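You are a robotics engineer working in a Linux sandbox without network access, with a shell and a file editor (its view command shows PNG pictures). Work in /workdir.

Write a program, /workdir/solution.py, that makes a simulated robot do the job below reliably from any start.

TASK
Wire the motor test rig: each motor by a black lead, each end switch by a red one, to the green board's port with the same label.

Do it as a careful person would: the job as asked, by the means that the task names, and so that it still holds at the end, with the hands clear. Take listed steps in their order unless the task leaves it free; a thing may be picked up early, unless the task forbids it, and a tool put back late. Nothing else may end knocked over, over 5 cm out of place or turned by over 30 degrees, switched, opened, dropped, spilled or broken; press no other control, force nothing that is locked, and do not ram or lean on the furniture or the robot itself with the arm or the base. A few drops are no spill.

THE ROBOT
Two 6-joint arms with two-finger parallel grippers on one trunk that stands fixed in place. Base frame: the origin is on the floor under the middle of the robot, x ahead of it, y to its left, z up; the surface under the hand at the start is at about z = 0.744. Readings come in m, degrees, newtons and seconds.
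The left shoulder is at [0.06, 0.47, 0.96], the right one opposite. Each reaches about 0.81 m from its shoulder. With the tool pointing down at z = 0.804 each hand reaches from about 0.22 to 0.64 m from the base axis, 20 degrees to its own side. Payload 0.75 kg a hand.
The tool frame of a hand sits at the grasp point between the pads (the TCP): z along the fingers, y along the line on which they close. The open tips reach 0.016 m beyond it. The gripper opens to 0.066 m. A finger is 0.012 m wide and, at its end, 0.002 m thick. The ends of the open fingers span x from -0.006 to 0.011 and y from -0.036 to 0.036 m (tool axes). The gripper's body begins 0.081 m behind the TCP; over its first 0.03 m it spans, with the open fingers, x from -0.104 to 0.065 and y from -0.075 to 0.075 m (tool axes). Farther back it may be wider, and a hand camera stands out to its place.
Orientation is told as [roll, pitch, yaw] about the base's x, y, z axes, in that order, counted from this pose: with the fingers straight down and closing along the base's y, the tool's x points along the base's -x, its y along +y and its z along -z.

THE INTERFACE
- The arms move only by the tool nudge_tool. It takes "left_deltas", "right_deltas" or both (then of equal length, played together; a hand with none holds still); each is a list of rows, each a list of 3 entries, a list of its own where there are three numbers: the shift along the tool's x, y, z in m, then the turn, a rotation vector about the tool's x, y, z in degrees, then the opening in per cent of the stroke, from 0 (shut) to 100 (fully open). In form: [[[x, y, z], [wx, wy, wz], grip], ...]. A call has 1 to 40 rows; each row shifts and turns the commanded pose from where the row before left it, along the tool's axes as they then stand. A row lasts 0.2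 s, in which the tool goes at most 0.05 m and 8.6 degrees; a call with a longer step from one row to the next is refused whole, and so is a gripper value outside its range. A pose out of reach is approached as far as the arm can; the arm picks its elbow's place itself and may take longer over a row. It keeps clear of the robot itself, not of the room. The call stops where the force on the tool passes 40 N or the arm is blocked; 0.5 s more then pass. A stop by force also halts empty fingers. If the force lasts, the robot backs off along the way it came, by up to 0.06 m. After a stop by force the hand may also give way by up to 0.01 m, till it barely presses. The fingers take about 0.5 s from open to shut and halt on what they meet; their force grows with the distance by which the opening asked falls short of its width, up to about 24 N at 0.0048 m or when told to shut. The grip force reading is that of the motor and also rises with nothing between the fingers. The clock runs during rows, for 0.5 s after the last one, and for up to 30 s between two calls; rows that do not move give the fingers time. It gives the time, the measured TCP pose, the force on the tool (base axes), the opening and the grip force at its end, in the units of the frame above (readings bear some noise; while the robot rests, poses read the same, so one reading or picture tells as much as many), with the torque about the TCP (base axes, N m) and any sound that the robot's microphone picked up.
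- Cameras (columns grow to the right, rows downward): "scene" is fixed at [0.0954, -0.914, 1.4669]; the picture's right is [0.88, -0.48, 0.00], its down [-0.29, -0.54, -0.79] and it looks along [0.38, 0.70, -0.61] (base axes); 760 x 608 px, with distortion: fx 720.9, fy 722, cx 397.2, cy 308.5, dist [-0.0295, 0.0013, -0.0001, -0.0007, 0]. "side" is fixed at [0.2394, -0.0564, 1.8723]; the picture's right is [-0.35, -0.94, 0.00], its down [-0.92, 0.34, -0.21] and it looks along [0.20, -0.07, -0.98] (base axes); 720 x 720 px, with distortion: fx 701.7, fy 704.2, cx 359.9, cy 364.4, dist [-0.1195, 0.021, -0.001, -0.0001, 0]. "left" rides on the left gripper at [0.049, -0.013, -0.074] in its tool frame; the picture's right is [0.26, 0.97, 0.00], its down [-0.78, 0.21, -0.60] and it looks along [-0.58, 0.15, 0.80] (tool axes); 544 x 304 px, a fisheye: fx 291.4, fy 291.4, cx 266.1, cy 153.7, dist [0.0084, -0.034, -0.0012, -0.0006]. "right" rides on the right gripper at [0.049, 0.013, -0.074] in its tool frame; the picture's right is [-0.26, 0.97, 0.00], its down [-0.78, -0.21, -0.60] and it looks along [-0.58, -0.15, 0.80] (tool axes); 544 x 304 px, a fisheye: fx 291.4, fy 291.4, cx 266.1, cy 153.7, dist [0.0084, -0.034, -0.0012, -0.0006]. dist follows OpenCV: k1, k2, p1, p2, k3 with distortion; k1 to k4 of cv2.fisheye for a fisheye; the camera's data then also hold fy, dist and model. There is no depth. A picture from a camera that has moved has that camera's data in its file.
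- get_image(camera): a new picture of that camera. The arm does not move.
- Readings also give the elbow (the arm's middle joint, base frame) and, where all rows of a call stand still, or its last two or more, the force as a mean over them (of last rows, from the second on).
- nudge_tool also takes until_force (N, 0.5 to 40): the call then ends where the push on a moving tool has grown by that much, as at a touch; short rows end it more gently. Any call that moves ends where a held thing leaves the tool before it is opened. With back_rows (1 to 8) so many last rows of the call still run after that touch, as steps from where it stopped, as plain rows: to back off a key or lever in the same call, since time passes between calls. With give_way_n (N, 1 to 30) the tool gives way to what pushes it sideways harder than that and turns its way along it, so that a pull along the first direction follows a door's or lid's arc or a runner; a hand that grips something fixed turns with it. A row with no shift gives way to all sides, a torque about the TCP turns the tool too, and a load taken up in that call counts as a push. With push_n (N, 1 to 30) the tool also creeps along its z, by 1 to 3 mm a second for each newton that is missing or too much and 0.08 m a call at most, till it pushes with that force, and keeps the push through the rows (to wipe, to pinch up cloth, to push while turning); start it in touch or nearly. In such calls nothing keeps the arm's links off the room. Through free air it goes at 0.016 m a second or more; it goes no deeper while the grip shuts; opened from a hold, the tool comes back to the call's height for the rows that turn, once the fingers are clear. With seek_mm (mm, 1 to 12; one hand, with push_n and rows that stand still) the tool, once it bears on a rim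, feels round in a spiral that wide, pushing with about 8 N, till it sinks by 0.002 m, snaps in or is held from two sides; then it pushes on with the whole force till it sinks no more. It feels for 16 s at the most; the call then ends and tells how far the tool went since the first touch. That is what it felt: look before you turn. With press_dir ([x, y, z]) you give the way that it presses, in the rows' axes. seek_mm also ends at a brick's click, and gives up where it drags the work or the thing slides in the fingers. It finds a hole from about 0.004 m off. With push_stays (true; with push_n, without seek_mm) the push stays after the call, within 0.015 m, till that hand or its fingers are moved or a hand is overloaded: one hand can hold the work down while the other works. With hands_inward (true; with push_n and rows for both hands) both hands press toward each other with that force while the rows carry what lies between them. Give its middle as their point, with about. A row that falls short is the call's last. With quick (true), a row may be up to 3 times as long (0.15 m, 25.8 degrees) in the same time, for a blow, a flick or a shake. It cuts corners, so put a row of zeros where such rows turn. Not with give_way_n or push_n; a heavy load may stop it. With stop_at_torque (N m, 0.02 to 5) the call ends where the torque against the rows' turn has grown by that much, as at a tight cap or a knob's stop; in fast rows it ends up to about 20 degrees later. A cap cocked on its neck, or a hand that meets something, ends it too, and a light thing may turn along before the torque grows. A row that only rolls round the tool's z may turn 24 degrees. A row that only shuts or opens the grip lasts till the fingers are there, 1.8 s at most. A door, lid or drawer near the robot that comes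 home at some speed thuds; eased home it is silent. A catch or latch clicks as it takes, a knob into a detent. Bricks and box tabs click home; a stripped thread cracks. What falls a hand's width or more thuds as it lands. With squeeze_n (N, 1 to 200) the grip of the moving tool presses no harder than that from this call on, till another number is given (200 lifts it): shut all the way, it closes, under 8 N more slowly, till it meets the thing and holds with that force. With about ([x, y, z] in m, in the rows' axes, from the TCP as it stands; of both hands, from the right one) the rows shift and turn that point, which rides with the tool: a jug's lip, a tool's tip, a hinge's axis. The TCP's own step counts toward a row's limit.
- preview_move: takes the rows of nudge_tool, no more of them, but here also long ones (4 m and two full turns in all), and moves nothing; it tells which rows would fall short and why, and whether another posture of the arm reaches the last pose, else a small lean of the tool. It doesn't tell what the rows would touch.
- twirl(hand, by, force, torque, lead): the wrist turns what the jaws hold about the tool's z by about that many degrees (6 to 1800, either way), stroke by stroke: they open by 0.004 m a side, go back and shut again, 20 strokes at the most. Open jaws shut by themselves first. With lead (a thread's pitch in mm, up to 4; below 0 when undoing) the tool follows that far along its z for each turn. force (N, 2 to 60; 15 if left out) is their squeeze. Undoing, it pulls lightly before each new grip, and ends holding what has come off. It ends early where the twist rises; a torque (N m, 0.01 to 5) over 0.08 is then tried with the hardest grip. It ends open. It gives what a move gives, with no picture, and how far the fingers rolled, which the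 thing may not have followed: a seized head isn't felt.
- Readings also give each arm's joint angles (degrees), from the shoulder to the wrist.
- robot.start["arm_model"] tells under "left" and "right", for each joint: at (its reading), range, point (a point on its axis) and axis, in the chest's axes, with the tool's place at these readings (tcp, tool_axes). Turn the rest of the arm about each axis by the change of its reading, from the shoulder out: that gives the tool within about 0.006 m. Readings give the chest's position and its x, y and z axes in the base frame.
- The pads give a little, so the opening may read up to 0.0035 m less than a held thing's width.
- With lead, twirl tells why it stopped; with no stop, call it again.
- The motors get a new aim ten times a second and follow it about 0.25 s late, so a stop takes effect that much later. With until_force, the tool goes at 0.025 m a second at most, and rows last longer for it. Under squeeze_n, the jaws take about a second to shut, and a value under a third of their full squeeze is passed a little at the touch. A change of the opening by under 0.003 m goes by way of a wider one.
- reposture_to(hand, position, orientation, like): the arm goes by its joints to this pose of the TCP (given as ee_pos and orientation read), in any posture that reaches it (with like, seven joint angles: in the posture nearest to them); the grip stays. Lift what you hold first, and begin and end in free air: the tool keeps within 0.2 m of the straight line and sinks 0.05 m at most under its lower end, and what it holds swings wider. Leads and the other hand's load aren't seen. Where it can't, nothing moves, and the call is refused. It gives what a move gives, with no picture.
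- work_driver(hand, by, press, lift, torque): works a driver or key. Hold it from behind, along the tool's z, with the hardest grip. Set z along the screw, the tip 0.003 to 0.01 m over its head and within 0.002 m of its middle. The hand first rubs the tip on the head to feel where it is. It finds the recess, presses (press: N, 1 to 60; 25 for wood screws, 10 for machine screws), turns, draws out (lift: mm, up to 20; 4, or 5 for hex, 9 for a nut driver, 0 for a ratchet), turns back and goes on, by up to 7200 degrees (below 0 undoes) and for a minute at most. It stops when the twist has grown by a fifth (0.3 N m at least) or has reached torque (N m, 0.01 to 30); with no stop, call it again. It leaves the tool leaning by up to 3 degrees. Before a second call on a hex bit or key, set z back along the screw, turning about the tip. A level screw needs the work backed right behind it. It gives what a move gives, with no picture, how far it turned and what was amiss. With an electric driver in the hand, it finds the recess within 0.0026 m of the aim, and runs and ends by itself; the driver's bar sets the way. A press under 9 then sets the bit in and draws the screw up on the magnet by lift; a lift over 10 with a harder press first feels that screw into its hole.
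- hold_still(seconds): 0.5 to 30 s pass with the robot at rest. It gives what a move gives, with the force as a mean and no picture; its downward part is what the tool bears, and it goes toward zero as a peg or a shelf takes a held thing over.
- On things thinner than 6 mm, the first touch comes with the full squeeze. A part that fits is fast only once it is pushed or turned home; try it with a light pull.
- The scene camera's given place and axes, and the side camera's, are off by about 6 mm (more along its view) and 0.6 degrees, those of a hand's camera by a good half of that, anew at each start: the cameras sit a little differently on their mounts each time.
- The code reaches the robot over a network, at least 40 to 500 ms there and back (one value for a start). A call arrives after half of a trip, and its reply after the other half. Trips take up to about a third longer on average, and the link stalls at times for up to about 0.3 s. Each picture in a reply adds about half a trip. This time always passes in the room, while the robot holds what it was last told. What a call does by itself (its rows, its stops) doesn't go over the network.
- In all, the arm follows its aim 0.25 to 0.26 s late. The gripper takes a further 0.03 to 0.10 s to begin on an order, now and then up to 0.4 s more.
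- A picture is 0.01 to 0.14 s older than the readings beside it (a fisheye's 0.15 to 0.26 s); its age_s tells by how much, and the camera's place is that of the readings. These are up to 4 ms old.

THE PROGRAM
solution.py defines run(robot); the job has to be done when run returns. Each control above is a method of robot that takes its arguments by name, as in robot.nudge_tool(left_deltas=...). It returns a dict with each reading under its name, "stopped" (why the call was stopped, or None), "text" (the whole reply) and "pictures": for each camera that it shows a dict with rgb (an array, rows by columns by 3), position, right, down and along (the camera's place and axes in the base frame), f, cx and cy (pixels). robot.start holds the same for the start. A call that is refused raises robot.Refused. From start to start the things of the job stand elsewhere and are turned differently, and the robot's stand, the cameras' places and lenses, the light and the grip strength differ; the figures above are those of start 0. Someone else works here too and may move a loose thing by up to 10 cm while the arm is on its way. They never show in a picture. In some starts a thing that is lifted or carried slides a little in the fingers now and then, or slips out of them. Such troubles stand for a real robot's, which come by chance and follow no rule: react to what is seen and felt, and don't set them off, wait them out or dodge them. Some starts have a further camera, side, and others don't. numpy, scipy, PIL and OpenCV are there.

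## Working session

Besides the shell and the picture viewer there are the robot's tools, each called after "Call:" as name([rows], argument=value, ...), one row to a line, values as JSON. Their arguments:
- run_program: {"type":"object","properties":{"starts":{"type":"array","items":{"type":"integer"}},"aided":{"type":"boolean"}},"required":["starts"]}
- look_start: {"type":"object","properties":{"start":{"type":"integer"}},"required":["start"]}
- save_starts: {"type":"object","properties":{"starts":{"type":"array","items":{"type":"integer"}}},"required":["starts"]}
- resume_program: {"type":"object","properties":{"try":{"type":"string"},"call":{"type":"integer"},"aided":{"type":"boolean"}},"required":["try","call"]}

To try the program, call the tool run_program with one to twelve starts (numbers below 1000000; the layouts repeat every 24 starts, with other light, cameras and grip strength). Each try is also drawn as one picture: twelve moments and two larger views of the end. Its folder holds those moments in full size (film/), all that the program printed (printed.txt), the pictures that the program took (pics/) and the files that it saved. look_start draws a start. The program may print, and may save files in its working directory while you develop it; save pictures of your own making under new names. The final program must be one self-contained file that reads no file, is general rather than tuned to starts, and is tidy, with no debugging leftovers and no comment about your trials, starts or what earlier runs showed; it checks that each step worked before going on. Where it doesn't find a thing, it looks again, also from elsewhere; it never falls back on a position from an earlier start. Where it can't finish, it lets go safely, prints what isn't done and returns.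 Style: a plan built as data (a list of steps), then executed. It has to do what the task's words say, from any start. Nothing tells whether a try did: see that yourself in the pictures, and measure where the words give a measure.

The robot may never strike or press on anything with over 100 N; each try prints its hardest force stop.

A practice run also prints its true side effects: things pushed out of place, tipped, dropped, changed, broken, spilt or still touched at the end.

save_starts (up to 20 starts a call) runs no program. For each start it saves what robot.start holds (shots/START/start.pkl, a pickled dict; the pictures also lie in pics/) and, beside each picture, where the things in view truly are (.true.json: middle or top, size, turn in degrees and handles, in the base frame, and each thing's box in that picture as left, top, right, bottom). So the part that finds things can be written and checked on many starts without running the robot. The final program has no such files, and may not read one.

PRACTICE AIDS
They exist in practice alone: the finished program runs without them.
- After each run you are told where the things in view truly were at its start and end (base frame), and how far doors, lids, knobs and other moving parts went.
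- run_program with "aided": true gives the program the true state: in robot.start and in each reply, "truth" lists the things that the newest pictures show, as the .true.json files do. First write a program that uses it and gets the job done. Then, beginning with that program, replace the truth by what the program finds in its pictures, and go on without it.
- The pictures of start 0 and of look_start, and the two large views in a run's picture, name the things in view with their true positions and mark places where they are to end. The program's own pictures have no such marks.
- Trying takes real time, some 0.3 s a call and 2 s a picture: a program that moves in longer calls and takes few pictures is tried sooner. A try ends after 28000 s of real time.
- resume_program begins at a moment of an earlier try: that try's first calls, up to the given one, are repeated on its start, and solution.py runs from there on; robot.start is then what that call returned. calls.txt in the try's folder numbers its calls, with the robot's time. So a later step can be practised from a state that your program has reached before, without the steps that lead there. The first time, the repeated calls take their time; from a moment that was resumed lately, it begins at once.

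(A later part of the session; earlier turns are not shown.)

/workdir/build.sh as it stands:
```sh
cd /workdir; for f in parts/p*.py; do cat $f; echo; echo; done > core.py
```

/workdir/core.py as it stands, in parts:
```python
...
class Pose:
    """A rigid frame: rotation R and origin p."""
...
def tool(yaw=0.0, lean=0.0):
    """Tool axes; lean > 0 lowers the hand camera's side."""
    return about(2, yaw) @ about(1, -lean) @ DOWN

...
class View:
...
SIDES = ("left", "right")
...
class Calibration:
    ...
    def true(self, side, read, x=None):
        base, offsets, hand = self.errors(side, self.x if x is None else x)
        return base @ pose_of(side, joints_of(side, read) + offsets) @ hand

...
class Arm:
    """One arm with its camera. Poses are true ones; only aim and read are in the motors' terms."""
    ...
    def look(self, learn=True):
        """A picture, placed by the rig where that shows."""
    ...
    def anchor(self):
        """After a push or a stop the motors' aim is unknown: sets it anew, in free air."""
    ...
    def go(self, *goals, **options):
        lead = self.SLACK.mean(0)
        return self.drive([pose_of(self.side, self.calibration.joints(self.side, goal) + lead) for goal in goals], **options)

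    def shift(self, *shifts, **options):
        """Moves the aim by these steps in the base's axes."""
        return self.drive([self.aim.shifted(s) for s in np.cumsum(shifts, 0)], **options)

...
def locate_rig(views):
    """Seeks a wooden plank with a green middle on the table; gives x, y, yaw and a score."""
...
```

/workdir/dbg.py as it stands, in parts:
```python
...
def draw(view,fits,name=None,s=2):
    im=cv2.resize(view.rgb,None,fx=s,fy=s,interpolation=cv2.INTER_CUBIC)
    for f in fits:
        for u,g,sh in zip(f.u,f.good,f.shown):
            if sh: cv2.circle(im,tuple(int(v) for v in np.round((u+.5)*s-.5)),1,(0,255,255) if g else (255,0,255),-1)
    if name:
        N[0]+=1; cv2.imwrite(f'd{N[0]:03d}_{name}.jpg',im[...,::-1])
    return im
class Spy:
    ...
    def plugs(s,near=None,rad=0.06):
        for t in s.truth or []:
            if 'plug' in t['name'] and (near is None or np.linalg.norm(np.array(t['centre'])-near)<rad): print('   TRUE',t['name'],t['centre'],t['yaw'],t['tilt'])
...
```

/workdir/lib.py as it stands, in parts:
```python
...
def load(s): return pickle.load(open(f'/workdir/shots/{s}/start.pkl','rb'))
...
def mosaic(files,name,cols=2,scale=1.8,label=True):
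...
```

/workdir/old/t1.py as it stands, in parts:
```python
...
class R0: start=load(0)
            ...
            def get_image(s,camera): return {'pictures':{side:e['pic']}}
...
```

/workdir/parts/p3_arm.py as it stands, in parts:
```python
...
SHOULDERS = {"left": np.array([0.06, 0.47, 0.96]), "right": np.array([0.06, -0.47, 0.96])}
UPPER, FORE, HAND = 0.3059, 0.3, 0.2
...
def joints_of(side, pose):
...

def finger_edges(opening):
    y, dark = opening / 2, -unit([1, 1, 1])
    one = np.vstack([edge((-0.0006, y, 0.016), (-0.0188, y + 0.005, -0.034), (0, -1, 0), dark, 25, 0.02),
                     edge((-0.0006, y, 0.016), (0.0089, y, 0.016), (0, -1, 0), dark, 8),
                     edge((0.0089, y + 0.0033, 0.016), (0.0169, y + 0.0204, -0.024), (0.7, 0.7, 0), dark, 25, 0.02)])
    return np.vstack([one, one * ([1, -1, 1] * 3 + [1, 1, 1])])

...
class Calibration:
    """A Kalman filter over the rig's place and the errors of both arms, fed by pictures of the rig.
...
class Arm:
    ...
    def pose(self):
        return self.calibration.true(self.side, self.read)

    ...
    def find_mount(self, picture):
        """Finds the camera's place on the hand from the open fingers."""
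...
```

View /workdir/start0/pics/000_side.png

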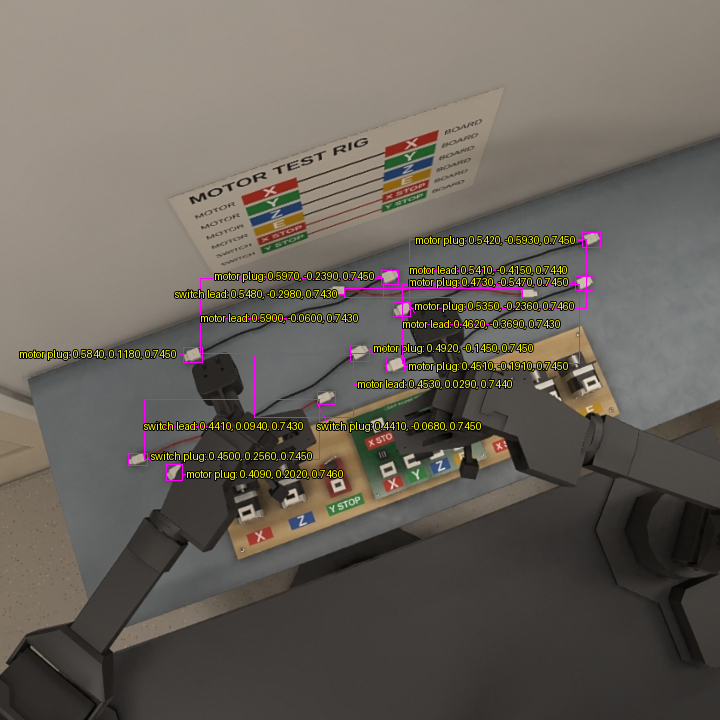

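View /workdir/start0/pics/000_scene.png

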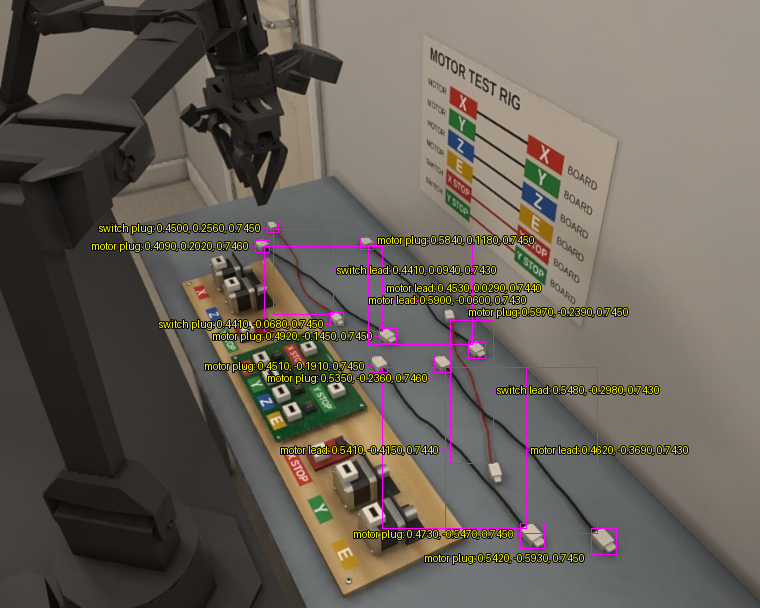

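```bash
cd /workdir && cut -c1-150 runs/014_start0/calls.txt | tail -24; cut -c1-260 runs/014_start0/printed.txt | head -40; cat runs/011_start0/solution.py
```

```text
41 44.7 s nudge_tool
42 44.8 s get_image
43 46.5 s nudge_tool
44 46.6 s get_image
45 47.6 s reposture_to
46 49.4 s nudge_tool
47 49.6 s get_image
48 51.2 s nudge_tool
49 52.3 s nudge_tool
50 52.5 s get_image
51 62.0 s nudge_tool
52 62.2 s get_image
53 64.4 s nudge_tool
54 64.5 s get_image
55 66.3 s nudge_tool
56 67.8 s nudge_tool
57 68.0 s get_image
58 70.0 s nudge_tool
59 70.1 s get_image
60 71.2 s reposture_to
61 73.0 s nudge_tool
62 73.2 s get_image
63 73.5 s get_image
64 73.8 s get_image
 #2 r 6  [0.2913, -0.1984, 0.83] [1.7, -11.0, -0.5] F [0.0, -0.2, 1.4] op 0.0159 24.2 t 49.4  
over (382, array([-0.2,  0.3, -0.1])) shoulder [ 3.5 -0.3 31. ] beta 13.2 skew 0.4 roll -0.2 tip in port [ -1.8   1.8 -23.5]
   TRUE motor plug [0.296, -0.198, 0.806] 90.0 1
 #4 r 3  [0.292, -0.2018, 0.8131] [0.6, -11.9, -0.5] F [0.0, 0.6, 0.5] op 0.0159 23.9 t 51.2  
 #5 r 2  [0.2901, -0.2012, 0.8132] [0.3, -12.2, -0.6] F [-1.4, -0.8, -0.2] op 0.0159 23.9 t 52.3  
near (350, array([-0. ,  1.4,  0. ])) shoulder [ 3.9 -0.3 31.7] beta 16.1 skew 1.0 roll -0.6 tip in port [-1.1 -1.6 -6. ]
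   TRUE motor plug [0.295, -0.2, 0.79] 90.0 1
 #7 r 5 {'push_n': 14, 'seek_mm': 4, 'press_dir': [0.22477858504055415, -0.025696148689154534, 0.9740709910728845]} [0.2907, -0.2006, 0.7973] [1.7, -13.4, -1.0] F [-1.8, -1.2, 5.0] op 0.0159 24.1 t 62.0 stopped in row 5 (right hand): it sank and bears again, o
{'stopped': 'stopped in row 5 (right hand): it sank and bears again, or is held from two sides; the commanded pose is now the measured one', 't': 62.0, 'the right tool went since the first touch': [-0.0015, -0.0032, -0.0068], 'heard': 'snap', 'stopped in row 5
right_moment: [0.04, -0.11, -0.02]
right_opening: 0.0159
right_grip_force: 24.1
right_joint angles: [55.1, 16.4, 0.0, 126.6, -20.7, 29.7, 73.2]
right_elbow: [0.1412, -0.353, 1.2293]
right joints allow a turn about the tool's z of: [100.0, -250.0]
the right tool went since the first touch: [-0.0015, -0.0032, -0.0068]
chest position: [-0.0001, -0.0, 0.9599]
chest axes: [[1.0, 0.0, 0.0001], [0.0, 1.0, 0.0], [-0.0001, 0.0, 1.0]]
heard: snap
stopped in row 5 (right hand): it sank and bears again, or is held from two sides; the commanded pose is now the measured one
seek (274, array([-0.2,  0.3,  0. ])) shoulder [ 2.3 -0.5 32.3] beta 12.3 skew 0.8 roll -0.8 tip in port [-4.1  0.  10. ]
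   TRUE motor plug [0.295, -0.2, 0.774] 90.0 1
 #9 r 6  [0.2903, -0.2022, 0.8054] [1.3, -13.0, -1.0] F [0.3, 1.0, -2.4] op 0.0159 23.8 t 64.4  {'heard': 'pop'}
pull (303, array([-0.2,  0.3,  0.2])) shoulder [ 3.9 -0.4 31.1] beta 15.0 skew 0.5 roll -0.8 tip in port [-1.6 -1.8  1.2]
   TRUE motor plug [0.295, -0.202, 0.782] 90.0 1
 #11 r 4  [0.2917, -0.1993, 0.8038] [2.0, -13.4, -1.0] F [0.5, 0.5, 1.7] op 0.0159 24.2 t 66.3  
 #12 r 3  [0.2914, -0.2, 0.8025] [1.9, -13.3, -1.0] F [-1.0, -0.1, 1.0] op 0.026 0.0 t 67.8  
open (315, array([-0.4,  0.4,  0. ])) shoulder [ 2.7 -0.2 28.1] beta 19.6 skew -0.2 roll -1.8 tip in port [-2.5  1.   0.7]
   TRUE motor plug [0.306, -0.196, 0.773] 87.0 91
 #14 r 5  [0.2828, -0.2061, 0.9151] [0.7, -12.8, -1.2] F [0.3, -0.9, -2.0] op 0.026 0.1 t 70.0  
 #17 r 5  [0.297, -0.3445, 1.0473] [1.6, 1.4, 1.5] F [-0.3, 0.3, -1.2] op 0.066 0.1 t 73.0  
import sys; sys.path.insert(0,'/workdir')
from dbg import *
def run(robot):
    r=Spy(robot); cal=Calibration(0.3225,-0.183,0.2); a=Arm(r,'right',cal); b=Arm(r,'left',cal)
    for x in (a,b): x.find_mount(robot.start['pictures'][x.side]); x.anchor()
    b.go(Pose(tool(),[0.3,0.4,1.05]))
    for p,R in (([0.28,-0.16,0.9],tool(0,0)),([0.29,-0.28,0.86],tool(0,20)),([0.33,-0.15,0.87],tool(-70,0)),([0.36,-0.2,0.87],tool(-90,-25))):
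        a.go(Pose(R,p),rest=1); v=a.look(); print('cal',v.rig and (v.rig.count,round(v.rig.share,2),v.rig.moved*1000,round(v.rig.strain)),cal.x[:3]*[1000,1000,1],cal.x[17:25])
    plug=Pose(lying(np.radians(93)),[0.451,-0.191+0.006,0.7455]); ALPHA=28; BACK=0.0135
    def grasp(): 
        n=plug.R[:,2]; R=tool(np.degrees(np.arctan2(-n[1],-n[0])),-ALPHA); return Pose(R,plug([-0.001,0,-BACK])-R@PINCH)
    def see(tag):
        nonlocal plug
        v=a.look(); f=Fit(v,SHAPES[True],plug,spread([0.001,0.003,0.003],[6,2,2],plug.R),(20,14,10,8,5,3,2,2)); plug=f.pose
        draw(v,[f],tag); print(tag,f'{f.share:.2f}',plug([0,0,-0.0062])*1000,'pinch in plug',plug.inv(v.tool(PINCH))*1000); r.plugs(a.read.p)
    a.go(grasp().shifted([0,0,0.05]),gap=0.04); a.settle(grasp().shifted([0,0,0.02]),tries=1); see('hover')
    a.settle(grasp()); see('down')
    a.go(gap=0,rest=4); 
    v=a.look(); held=v.tool.inv@plug; print(desc(held)); r.plugs(a.read.p)
    a.shift([0,0,0.05]); a.go(Pose(tool(0,20),[0.45,-0.28,0.81]),rest=1); a.look(); r.plugs(a.read.p)
    pickle.dump((cal,a.mount,a.aim,held),open('/workdir/st1.pkl','wb'))
```

```bash
cd /workdir && cat > solution.py <<'EOF'
import sys; sys.path.insert(0,'/workdir')
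from dbg import *
def run(robot):
    r=Spy(robot); cal,mount,aim,held=pickle.load(open('/workdir/st1.pkl','rb'))
    r.start=r.hold_still(seconds=0.5)
    a=Arm(r,'right',cal); a.mount=mount; a.grip=0
    def see(tag):
        v=a.look(learn=False); draw(v,[],tag); r.plugs(a.read.p,0.4); return v
    a.go(gap=0.026,rest=3); see('open')
    back=-a.read.R[:,2]
    a.shift(back*0.03,back*0.03+[-0.02,0,0],rest=1); see('back')
    a.anchor(); a.go(Pose(tool(0,0),[0.25,-0.25,0.98]),gap=0.066); see('up')
    a.go(Pose(tool(0,-10),[0.32,-0.40,0.98]),gap=0.066); see('up2')
    a.go(Pose(tool(0,-10),[0.28,-0.60,1.05]),gap=0.066)
    for c in ('scene','side'): draw(View(r.get_image(camera=c)['pictures'][c]),[],c,1)
EOF
```

```text
(no output)
```

Call:
resume_program(try="014_start0", call=52, aided=true)

```text
start 0: the program ran to its end; ended at 73 s after 13 calls; force stops 0; side effects: none; picture: runs/015_start0/film.png
truly, at the start (base frame, m): motor lead middle [0.453, 0.029, 0.744]; motor plug middle [0.409, 0.202, 0.746], turned 13.0 degrees; motor plug middle [0.492, -0.145, 0.745], turned 10.0 degrees; motor lead middle [0.462, -0.369, 0.743]; motor plug middle [0.451, -0.191, 0.745], turned 3.0 degrees; motor plug middle [0.473, -0.547, 0.745], turned 3.0 degrees; motor lead middle [0.59, -0.06, 0.743]; motor plug middle [0.584, 0.118, 0.745], turned 2.0 degrees; motor plug middle [0.597, -0.239, 0.745], turned 2.0 degrees; motor lead middle [0.541, -0.415, 0.744]; motor plug middle [0.535, -0.236, 0.746], turned 2.0 degrees; motor plug middle [0.542, -0.593, 0.745], turned 1.0 degrees; switch lead middle [0.441, 0.094, 0.743]; switch plug middle [0.45, 0.256, 0.745], turned -1.0 degrees; switch plug middle [0.441, -0.068, 0.745], turned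 3.0 degrees; switch lead middle [0.548, -0.298, 0.743]
truly, at the end (base frame, m): motor lead middle [0.453, 0.029, 0.744]; motor plug middle [0.409, 0.202, 0.746], turned 13.0 degrees; motor plug middle [0.492, -0.145, 0.745], turned 10.0 degrees; motor lead middle [0.382, -0.298, 0.79]; motor plug middle [0.296, -0.199, 0.775], turned 90.0 degrees; motor plug middle [0.441, -0.448, 0.746], turned 12.0 degrees; motor lead middle [0.59, -0.06, 0.743]; motor plug middle [0.584, 0.118, 0.745], turned 2.0 degrees; motor plug middle [0.597, -0.239, 0.745], turned 2.0 degrees; motor lead middle [0.541, -0.415, 0.744]; motor plug middle [0.535, -0.236, 0.746], turned 2.0 degrees; motor plug middle [0.542, -0.593, 0.745], turned 1.0 degrees; switch lead middle [0.441, 0.094, 0.743]; switch plug middle [0.45, 0.256, 0.745], turned -1.0 degrees; switch plug middle [0.441, -0.068, 0.745], turned 3.0 degrees; switch lead middle [0.548, -0.298, 0.743]
 #2 r 3  [0.2912, -0.1993, 0.7977] [0.2, -12.5, -1.0] F [-0.8, -0.4, 0.7] op 0.026 0.1 t 64.0  
   TRUE motor plug [0.492, -0.145, 0.745] 10.0 90
   TRUE motor plug [0.296, -0.199, 0.775] 90.0 3
   TRUE motor plug [0.441, -0.448, 0.746] 12.0 89
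   TRUE motor plug [0.597, -0.239, 0.745] 2.0 90
   TRUE motor plug [0.535, -0.236, 0.746] 2.0 90
   TRUE switch plug [0.441, -0.068, 0.745] 3.0 90
 #4 r 3  [0.2619, -0.2002, 0.8538] [0.0, -12.5, -0.8] F [1.7, 1.7, -0.4] op 0.026 0.0 t 65.6  
   TRUE motor plug [0.492, -0.145, 0.745] 10.0 90
   TRUE motor plug [0.296, -0.199, 0.775] 90.0 3
   TRUE motor plug [0.441, -0.448, 0.746] 12.0 89
   TRUE motor plug [0.597, -0.239, 0.745] 2.0 90
   TRUE motor plug [0.535, -0.236, 0.746] 2.0 90
   TRUE switch plug [0.441, -0.068, 0.745] 3.0 90
 #7 r 4  [0.2434, -0.2478, 0.976] [1.1, 1.8, 0.9] F [-0.1, 0.9, -1.2] op 0.0662 0.0 t 68.3  
   TRUE motor plug [0.492, -0.145, 0.745] 10.0 90
   TRUE motor plug [0.296, -0.199, 0.775] 90.0 3
   TRUE motor plug [0.441, -0.448, 0.746] 12.0 89
   TRUE motor plug [0.535, -0.236, 0.746] 2.0 90
   TRUE switch plug [0.441, -0.068, 0.745] 3.0 90
 #9 r 5  [0.3166, -0.3953, 0.9813] [2.3, 10.3, 1.3] F [-2.0, -0.2, -0.8] op 0.0662 0.1 t 70.4  
   TRUE motor plug [0.492, -0.145, 0.745] 10.0 90
   TRUE motor plug [0.296, -0.199, 0.775] 90.0 3
   TRUE motor plug [0.441, -0.448, 0.746] 12.0 89
   TRUE motor plug [0.597, -0.239, 0.745] 2.0 90
   TRUE motor plug [0.535, -0.236, 0.746] 2.0 90
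   TRUE motor plug [0.542, -0.593, 0.745] 1.0 90
 #11 r 6  [0.2818, -0.5937, 1.0479] [1.9, 9.2, 1.6] F [-1.2, 0.6, -1.3] op 0.0662 0.0 t 72.6
```

```bash
cd /workdir && python -c "
from lib import *
f=sorted(glob.glob('runs/015_start0/d0*.jpg')); print(f)
mosaic(f[:4],'m',cols=2,scale=0.7); mosaic(f[4:],'a',cols=2,scale=1.2)"
```

```text
['runs/015_start0/d001_open.jpg', 'runs/015_start0/d002_back.jpg', 'runs/015_start0/d003_up.jpg', 'runs/015_start0/d004_up2.jpg', 'runs/015_start0/d005_scene.jpg', 'runs/015_start0/d006_side.jpg']
```

View /workdir/v/m.png

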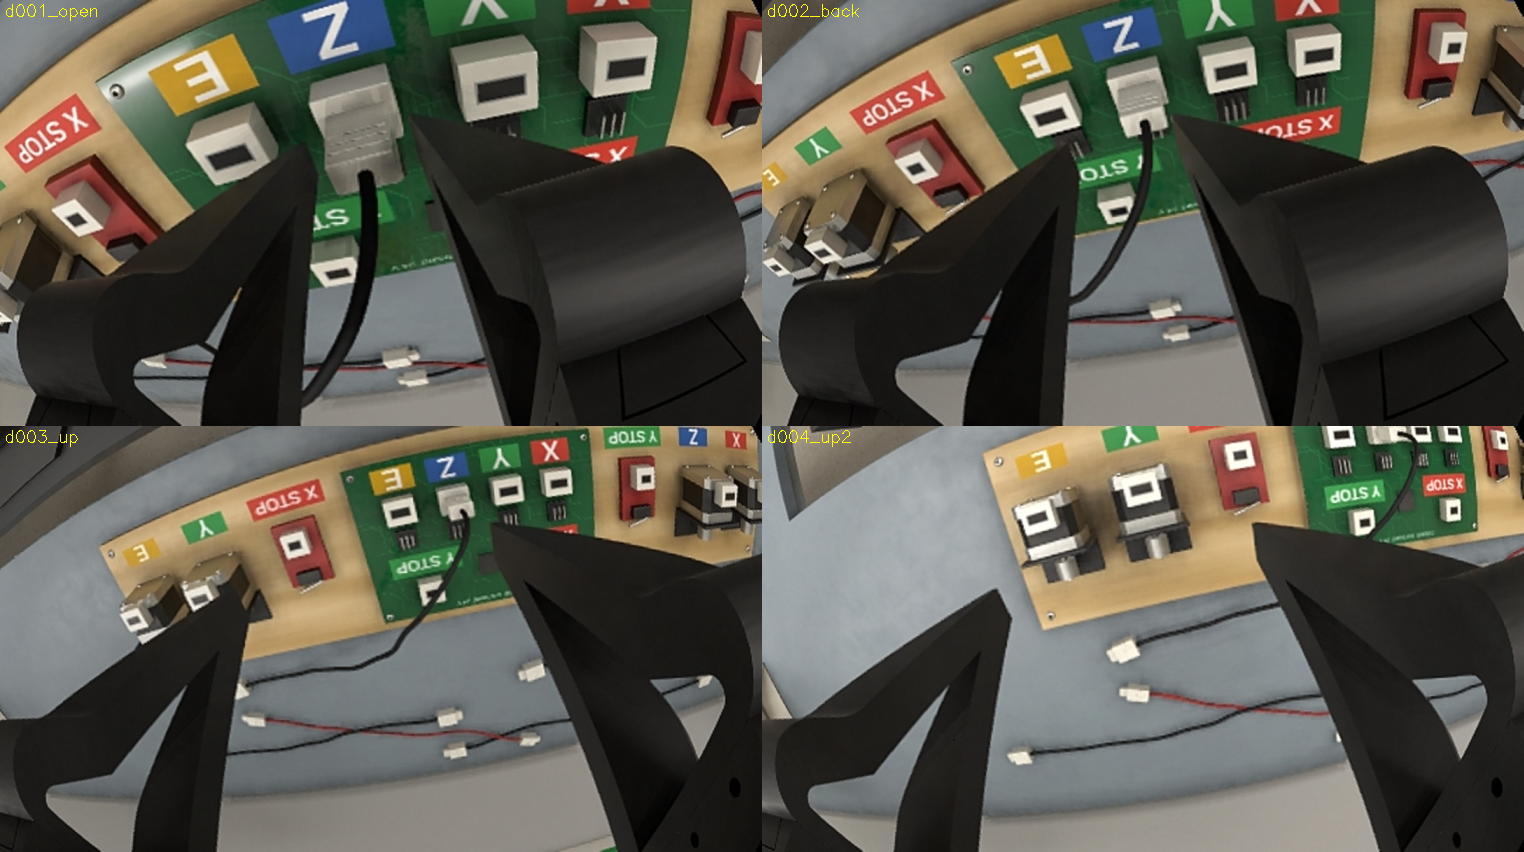

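View /workdir/v/a.png

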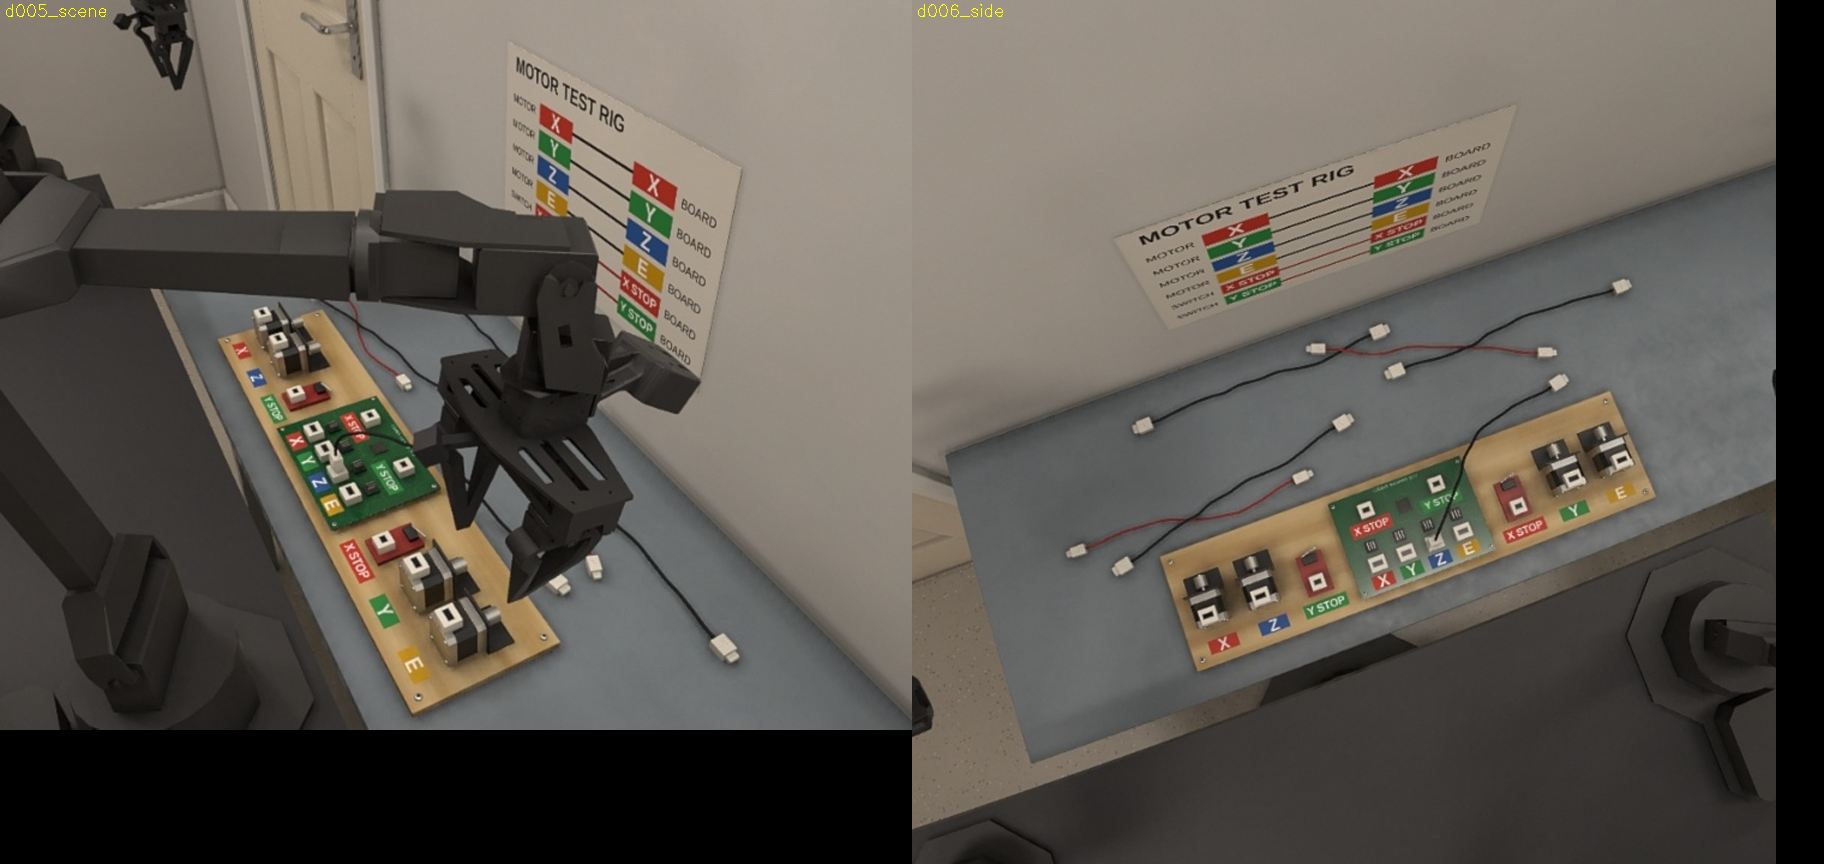

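```bash
cd /workdir
python -c "
from lib import *
from core import *
np.set_printoptions(precision=3,suppress=True,linewidth=200)
s=load(0)
for side in SIDES: print([j['range'] for j in s['arm_model'][side]['joints']] if 'joints' in s['arm_model'][side] else s['arm_model'][side])
for i in range(24):
    s=load(i); x,y,yaw,sc=locate_rig([View(p) for p in s['pictures'].values()])
    T=[t for f in glob.glob(f'shots/{i}/pics/*scene.true.json') for t in (lambda d:d if isinstance(d,list) else d.get('things',d))(json.load(open(f)))]
    P=np.array([t['centre'] for t in T if 'plug' in t['name']])
    print(i,s['left_ee_pos'],s['right_ee_pos'],f'rig {x:.3f} {y:.3f} {yaw}',(P.min(0)[:2]-[x,y]),(P.max(0)[:2]-[x,y]),'side' in s['pictures'])
"
```

```text
{'at': [55.86, 35.69, 0.0, 49.96, 0.07, 95.8, 55.48], 'range': [[-175.0, 175.0], [-104.0, 70.0], [0.0, 0.0], [2.0, 178.0], [-175.0, 175.0], [-105.0, 126.0], [-175.0, 175.0]], 'point': [[0.06, 0.47, -0.048], [0.06, 0.47, 0.0], [0.06, 0.47, 0.0], [0.1854, 0.2851, 0.2089], [0.2973, 0.1201, 0.2241], [0.3533, 0.0375, 0.2317], [0.3517, 0.0396, 0.127]], 'axis': [[0.0, 0.0, -1.0], [0.8277, 0.5612, 0.0], [0.0, 0.0, 0.0], [0.8277, 0.5612, 0.0], [-0.5596, 0.8253, -0.0759], [0.8277, 0.5612, -0.0012], [0.0152, -0.0203, 0.9997]], 'slides': [False, False, False, False, False, False, False], 'tcp': [0.3503, 0.0416, 0.032], 'tool_axes': [[-0.9999, 0.0057, 0.0145], [0.006, 0.9998, 0.0202], [-0.0144, 0.0203, -0.9997]]}
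{'at': [49.53, 2.22, 0.0, 81.47, -0.04, 97.33, 49.38], 'range': [[-175.0, 175.0], [-104.0, 70.0], [0.0, 0.0], [2.0, 178.0], [-175.0, 175.0], [-105.0, 126.0], [-175.0, 175.0]], 'point': [[0.06, -0.47, -0.048], [0.06, -0.47, 0.0], [0.06, -0.47, 0.0], [0.1062, -0.4159, 0.2975], [0.2352, -0.2647, 0.3194], [0.2997, -0.1891, 0.3304], [0.2986, -0.1905, 0.2257]], 'axis': [[0.0, 0.0, 1.0], [-0.7607, 0.6491, 0.0], [0.0, 0.0, 0.0], [-0.7607, 0.6491, 0.0], [0.6452, 0.7561, 0.1098], [-0.7607, 0.6492, -0.0007], [-0.011, -0.0141, -0.9998]], 'slides': [False, False, False, False, False, False, False], 'tcp': [0.2976, -0.1919, 0.1307], 'tool_axes': [[-0.9999, -0.0015, 0.0103], [-0.0017, 0.9999, -0.0141], [-0.0103, -0.0141, -0.9998]]}
0 [0.3502, 0.0417, 0.992] [0.2976, -0.192, 1.0905] rig 0.326 -0.180 0.0 [ 0.083 -0.413] [0.271 0.436] True
1 [0.3521, 0.0192, 1.0045] [0.3271, -0.2611, 1.0828] rig 0.378 -0.236 0.0 [ 0.091 -0.436] [0.282 0.402] True
2 [0.3406, 0.0929, 1.001] [0.3147, -0.161, 1.0741] rig 0.326 -0.128 0.0 [ 0.05  -0.442] [0.244 0.423] True
3 [0.2589, 0.131, 1.1001] [0.335, -0.1102, 1.0007] rig 0.330 -0.100 0.0 [ 0.085 -0.311] [0.284 0.438] True
4 [0.4437, 0.3374, 1.0362] [0.3397, -0.0926, 1.0197] rig 0.326 0.020 0.0 [ 0.092 -0.418] [0.278 0.461] True
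5 [0.2843, 0.053, 1.0514] [0.3533, -0.305, 1.0189] rig 0.382 -0.228 0.0 [ 0.083 -0.371] [0.228 0.453] True
6 [0.3495, 0.0456, 0.9713] [0.3282, -0.3092, 1.0809] rig 0.330 -0.184 0.0 [ 0.093 -0.391] [0.299 0.431] True
7 [0.3915, 0.1438, 0.9725] [0.3187, -0.1532, 1.0627] rig 0.334 -0.088 -1.5 [ 0.115 -0.395] [0.26  0.457] True
8 [0.3372, 0.2486, 1.0995] [0.3448, -0.0704, 1.0074] rig 0.326 0.024 0.0 [ 0.084 -0.421] [0.296 0.35 ] True
9 [0.2859, 0.0451, 1.0469] [0.3027, -0.1834, 1.0769] rig 0.334 -0.180 0.0 [ 0.041 -0.396] [0.271 0.445] True
10 [0.2854, 0.0478, 1.0576] [0.3542, -0.281, 1.0638] rig 0.330 -0.128 0.0 [ 0.073 -0.462] [0.287 0.459] True
11 [0.351, 0.2282, 1.0695] [0.2836, -0.05, 1.0637] rig 0.330 0.020 0.0 [ 0.097 -0.448] [0.289 0.44 ] True
12 [0.3488, 0.054, 1.0178] [0.3826, -0.307, 1.0628] rig 0.374 -0.228 0.0 [ 0.101 -0.421] [0.291 0.427] True
13 [0.3455, 0.0741, 1.0388] [0.4245, -0.2644, 1.0172] rig 0.330 -0.128 0.0 [ 0.057 -0.527] [0.256 0.418] True
14 [0.3221, 0.1464, 1.0478] [0.3704, -0.1919, 1.0026] rig 0.330 -0.072 0.0 [ 0.091 -0.451] [0.284 0.417] True
15 [0.3606, 0.2123, 1.0279] [0.3392, -0.0967, 1.0416] rig 0.322 0.020 0.0 [ 0.108 -0.461] [0.241 0.461] True
16 [0.3523, 0.0155, 0.9712] [0.3733, -0.4111, 1.094] rig 0.326 -0.228 0.0 [ 0.068 -0.456] [0.283 0.398] True
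17 [0.2827, 0.0593, 1.0626] [0.3665, -0.276, 1.0383] rig 0.326 -0.240 0.0 [ 0.071 -0.446] [0.288 0.427] True
18 [0.3396, 0.0958, 0.9723] [0.4317, -0.3524, 1.0515] rig 0.382 -0.180 0.0 [ 0.081 -0.343] [0.258 0.471] True
19 [0.3372, 0.1075, 0.9952] [0.3188, -0.1526, 1.0568] rig 0.322 -0.132 0.0 [ 0.061 -0.409] [0.289 0.419] True
20 [0.3466, 0.2337, 1.0647] [0.2841, -0.0455, 1.0482] rig 0.334 0.012 0.0 [ 0.08 -0.41] [0.278 0.495] True
21 [0.3525, 0.0123, 0.9707] [0.3444, -0.2373, 1.0886] rig 0.330 -0.236 0.0 [ 0.078 -0.371] [0.289 0.422] True
22 [0.3469, 0.0624, 0.9714] [0.3497, -0.2283, 1.0182] rig 0.374 -0.128 0.0 [ 0.078 -0.412] [0.302 0.424] True
23 [0.3954, 0.2582, 1.0445] [0.3364, -0.1058, 1.0337] rig 0.318 0.020 0.0 [ 0.125 -0.438] [0.3   0.425] True
```

```bash
cd /workdir && python - <<'EOF'
import re
s=open('parts/p3_arm.py').read()
s=s.replace('''def finger_edges(opening):''','''def within_reach(side, pose, longest=0.594):
    """Whether the arm takes this pose well inside its joints' ranges and with its wrist bent."""
    q = joints_of(side, pose)
    length = np.linalg.norm(pose.p - HAND * pose.R[:, 2] - SHOULDERS[side])
    return 0.15 < length < longest and abs(q[3]) < 75 and 12 < q[4] < 120 and abs(q[5]) < 166

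def finger_edges(opening):''')
open('parts/p3_arm.py','w').write(s)
EOF
sh build.sh
cat > solution.py <<'EOF'
import sys; sys.path.insert(0,'/workdir')
from dbg import *
def run(robot):
    r=Spy(robot,True)
    x,y,yaw,sc=locate_rig([View(p) for p in robot.start['pictures'].values()])
    cal=Calibration(x,y,yaw); arms={s:Arm(r,s,cal) for s in SIDES}
    park=lambda s:Pose(tool(),[0.28,SHOULDERS[s][1]*1.1,1.05])
    for s,a in arms.items():
        f=a.find_mount(robot.start['pictures'][s]); a.anchor(); a.go(park(s)); print(s,'mount',round(f.share,2))
    views=[]; fixed={c:r.get_image(camera=c) for c in ('scene','side') if c in robot.start['pictures']}
    def station(s,y):
        rig=cal.rig()
        for back in np.arange(0,0.2,0.01):
            P=rig@Pose(tool(0,-10+min(back*130,10)),[-back,y,0.24])
            if within_reach(s,P): return P
    for s,a in arms.items():
        sign=1 if s=='left' else -1
        y0=sign*max(sign*cal.x[1]+0.1,0.06)
        for yaw,lean,z in ((0,0,0.98),(70*sign,-15,0.92),(-70*sign,-15,0.92)):
            P=next(P for dy in np.arange(0,0.3,0.01) for P in [Pose(tool(yaw,lean),[cal.x[0]-0.04*(yaw==0),y0+sign*dy,z])] if within_reach(s,P))
            a.go(P,rest=1); v=a.look(); print(s,'cal',P.p*1000,v.rig and (v.rig.count,round(v.rig.share,2),round(v.rig.strain)))
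        for k in range(-3*sign,4*sign,sign):
            if sign*cal.rig()([0,k*0.16,0])[1]>=0:
                a.go(station(s,k*0.16),rest=1); v=a.look(); print(s,k,v.rig and (v.rig.count,round(v.rig.share,2),round(v.rig.strain),v.rig.moved[:3]*1000)); 
                v.img=None; views.append((v,r.truth))
        a.go(park(s))
    pickle.dump(dict(cal=cal,views=views,fixed=fixed),open('survey.pkl','wb'))
EOF
```

```text
(no output)
```

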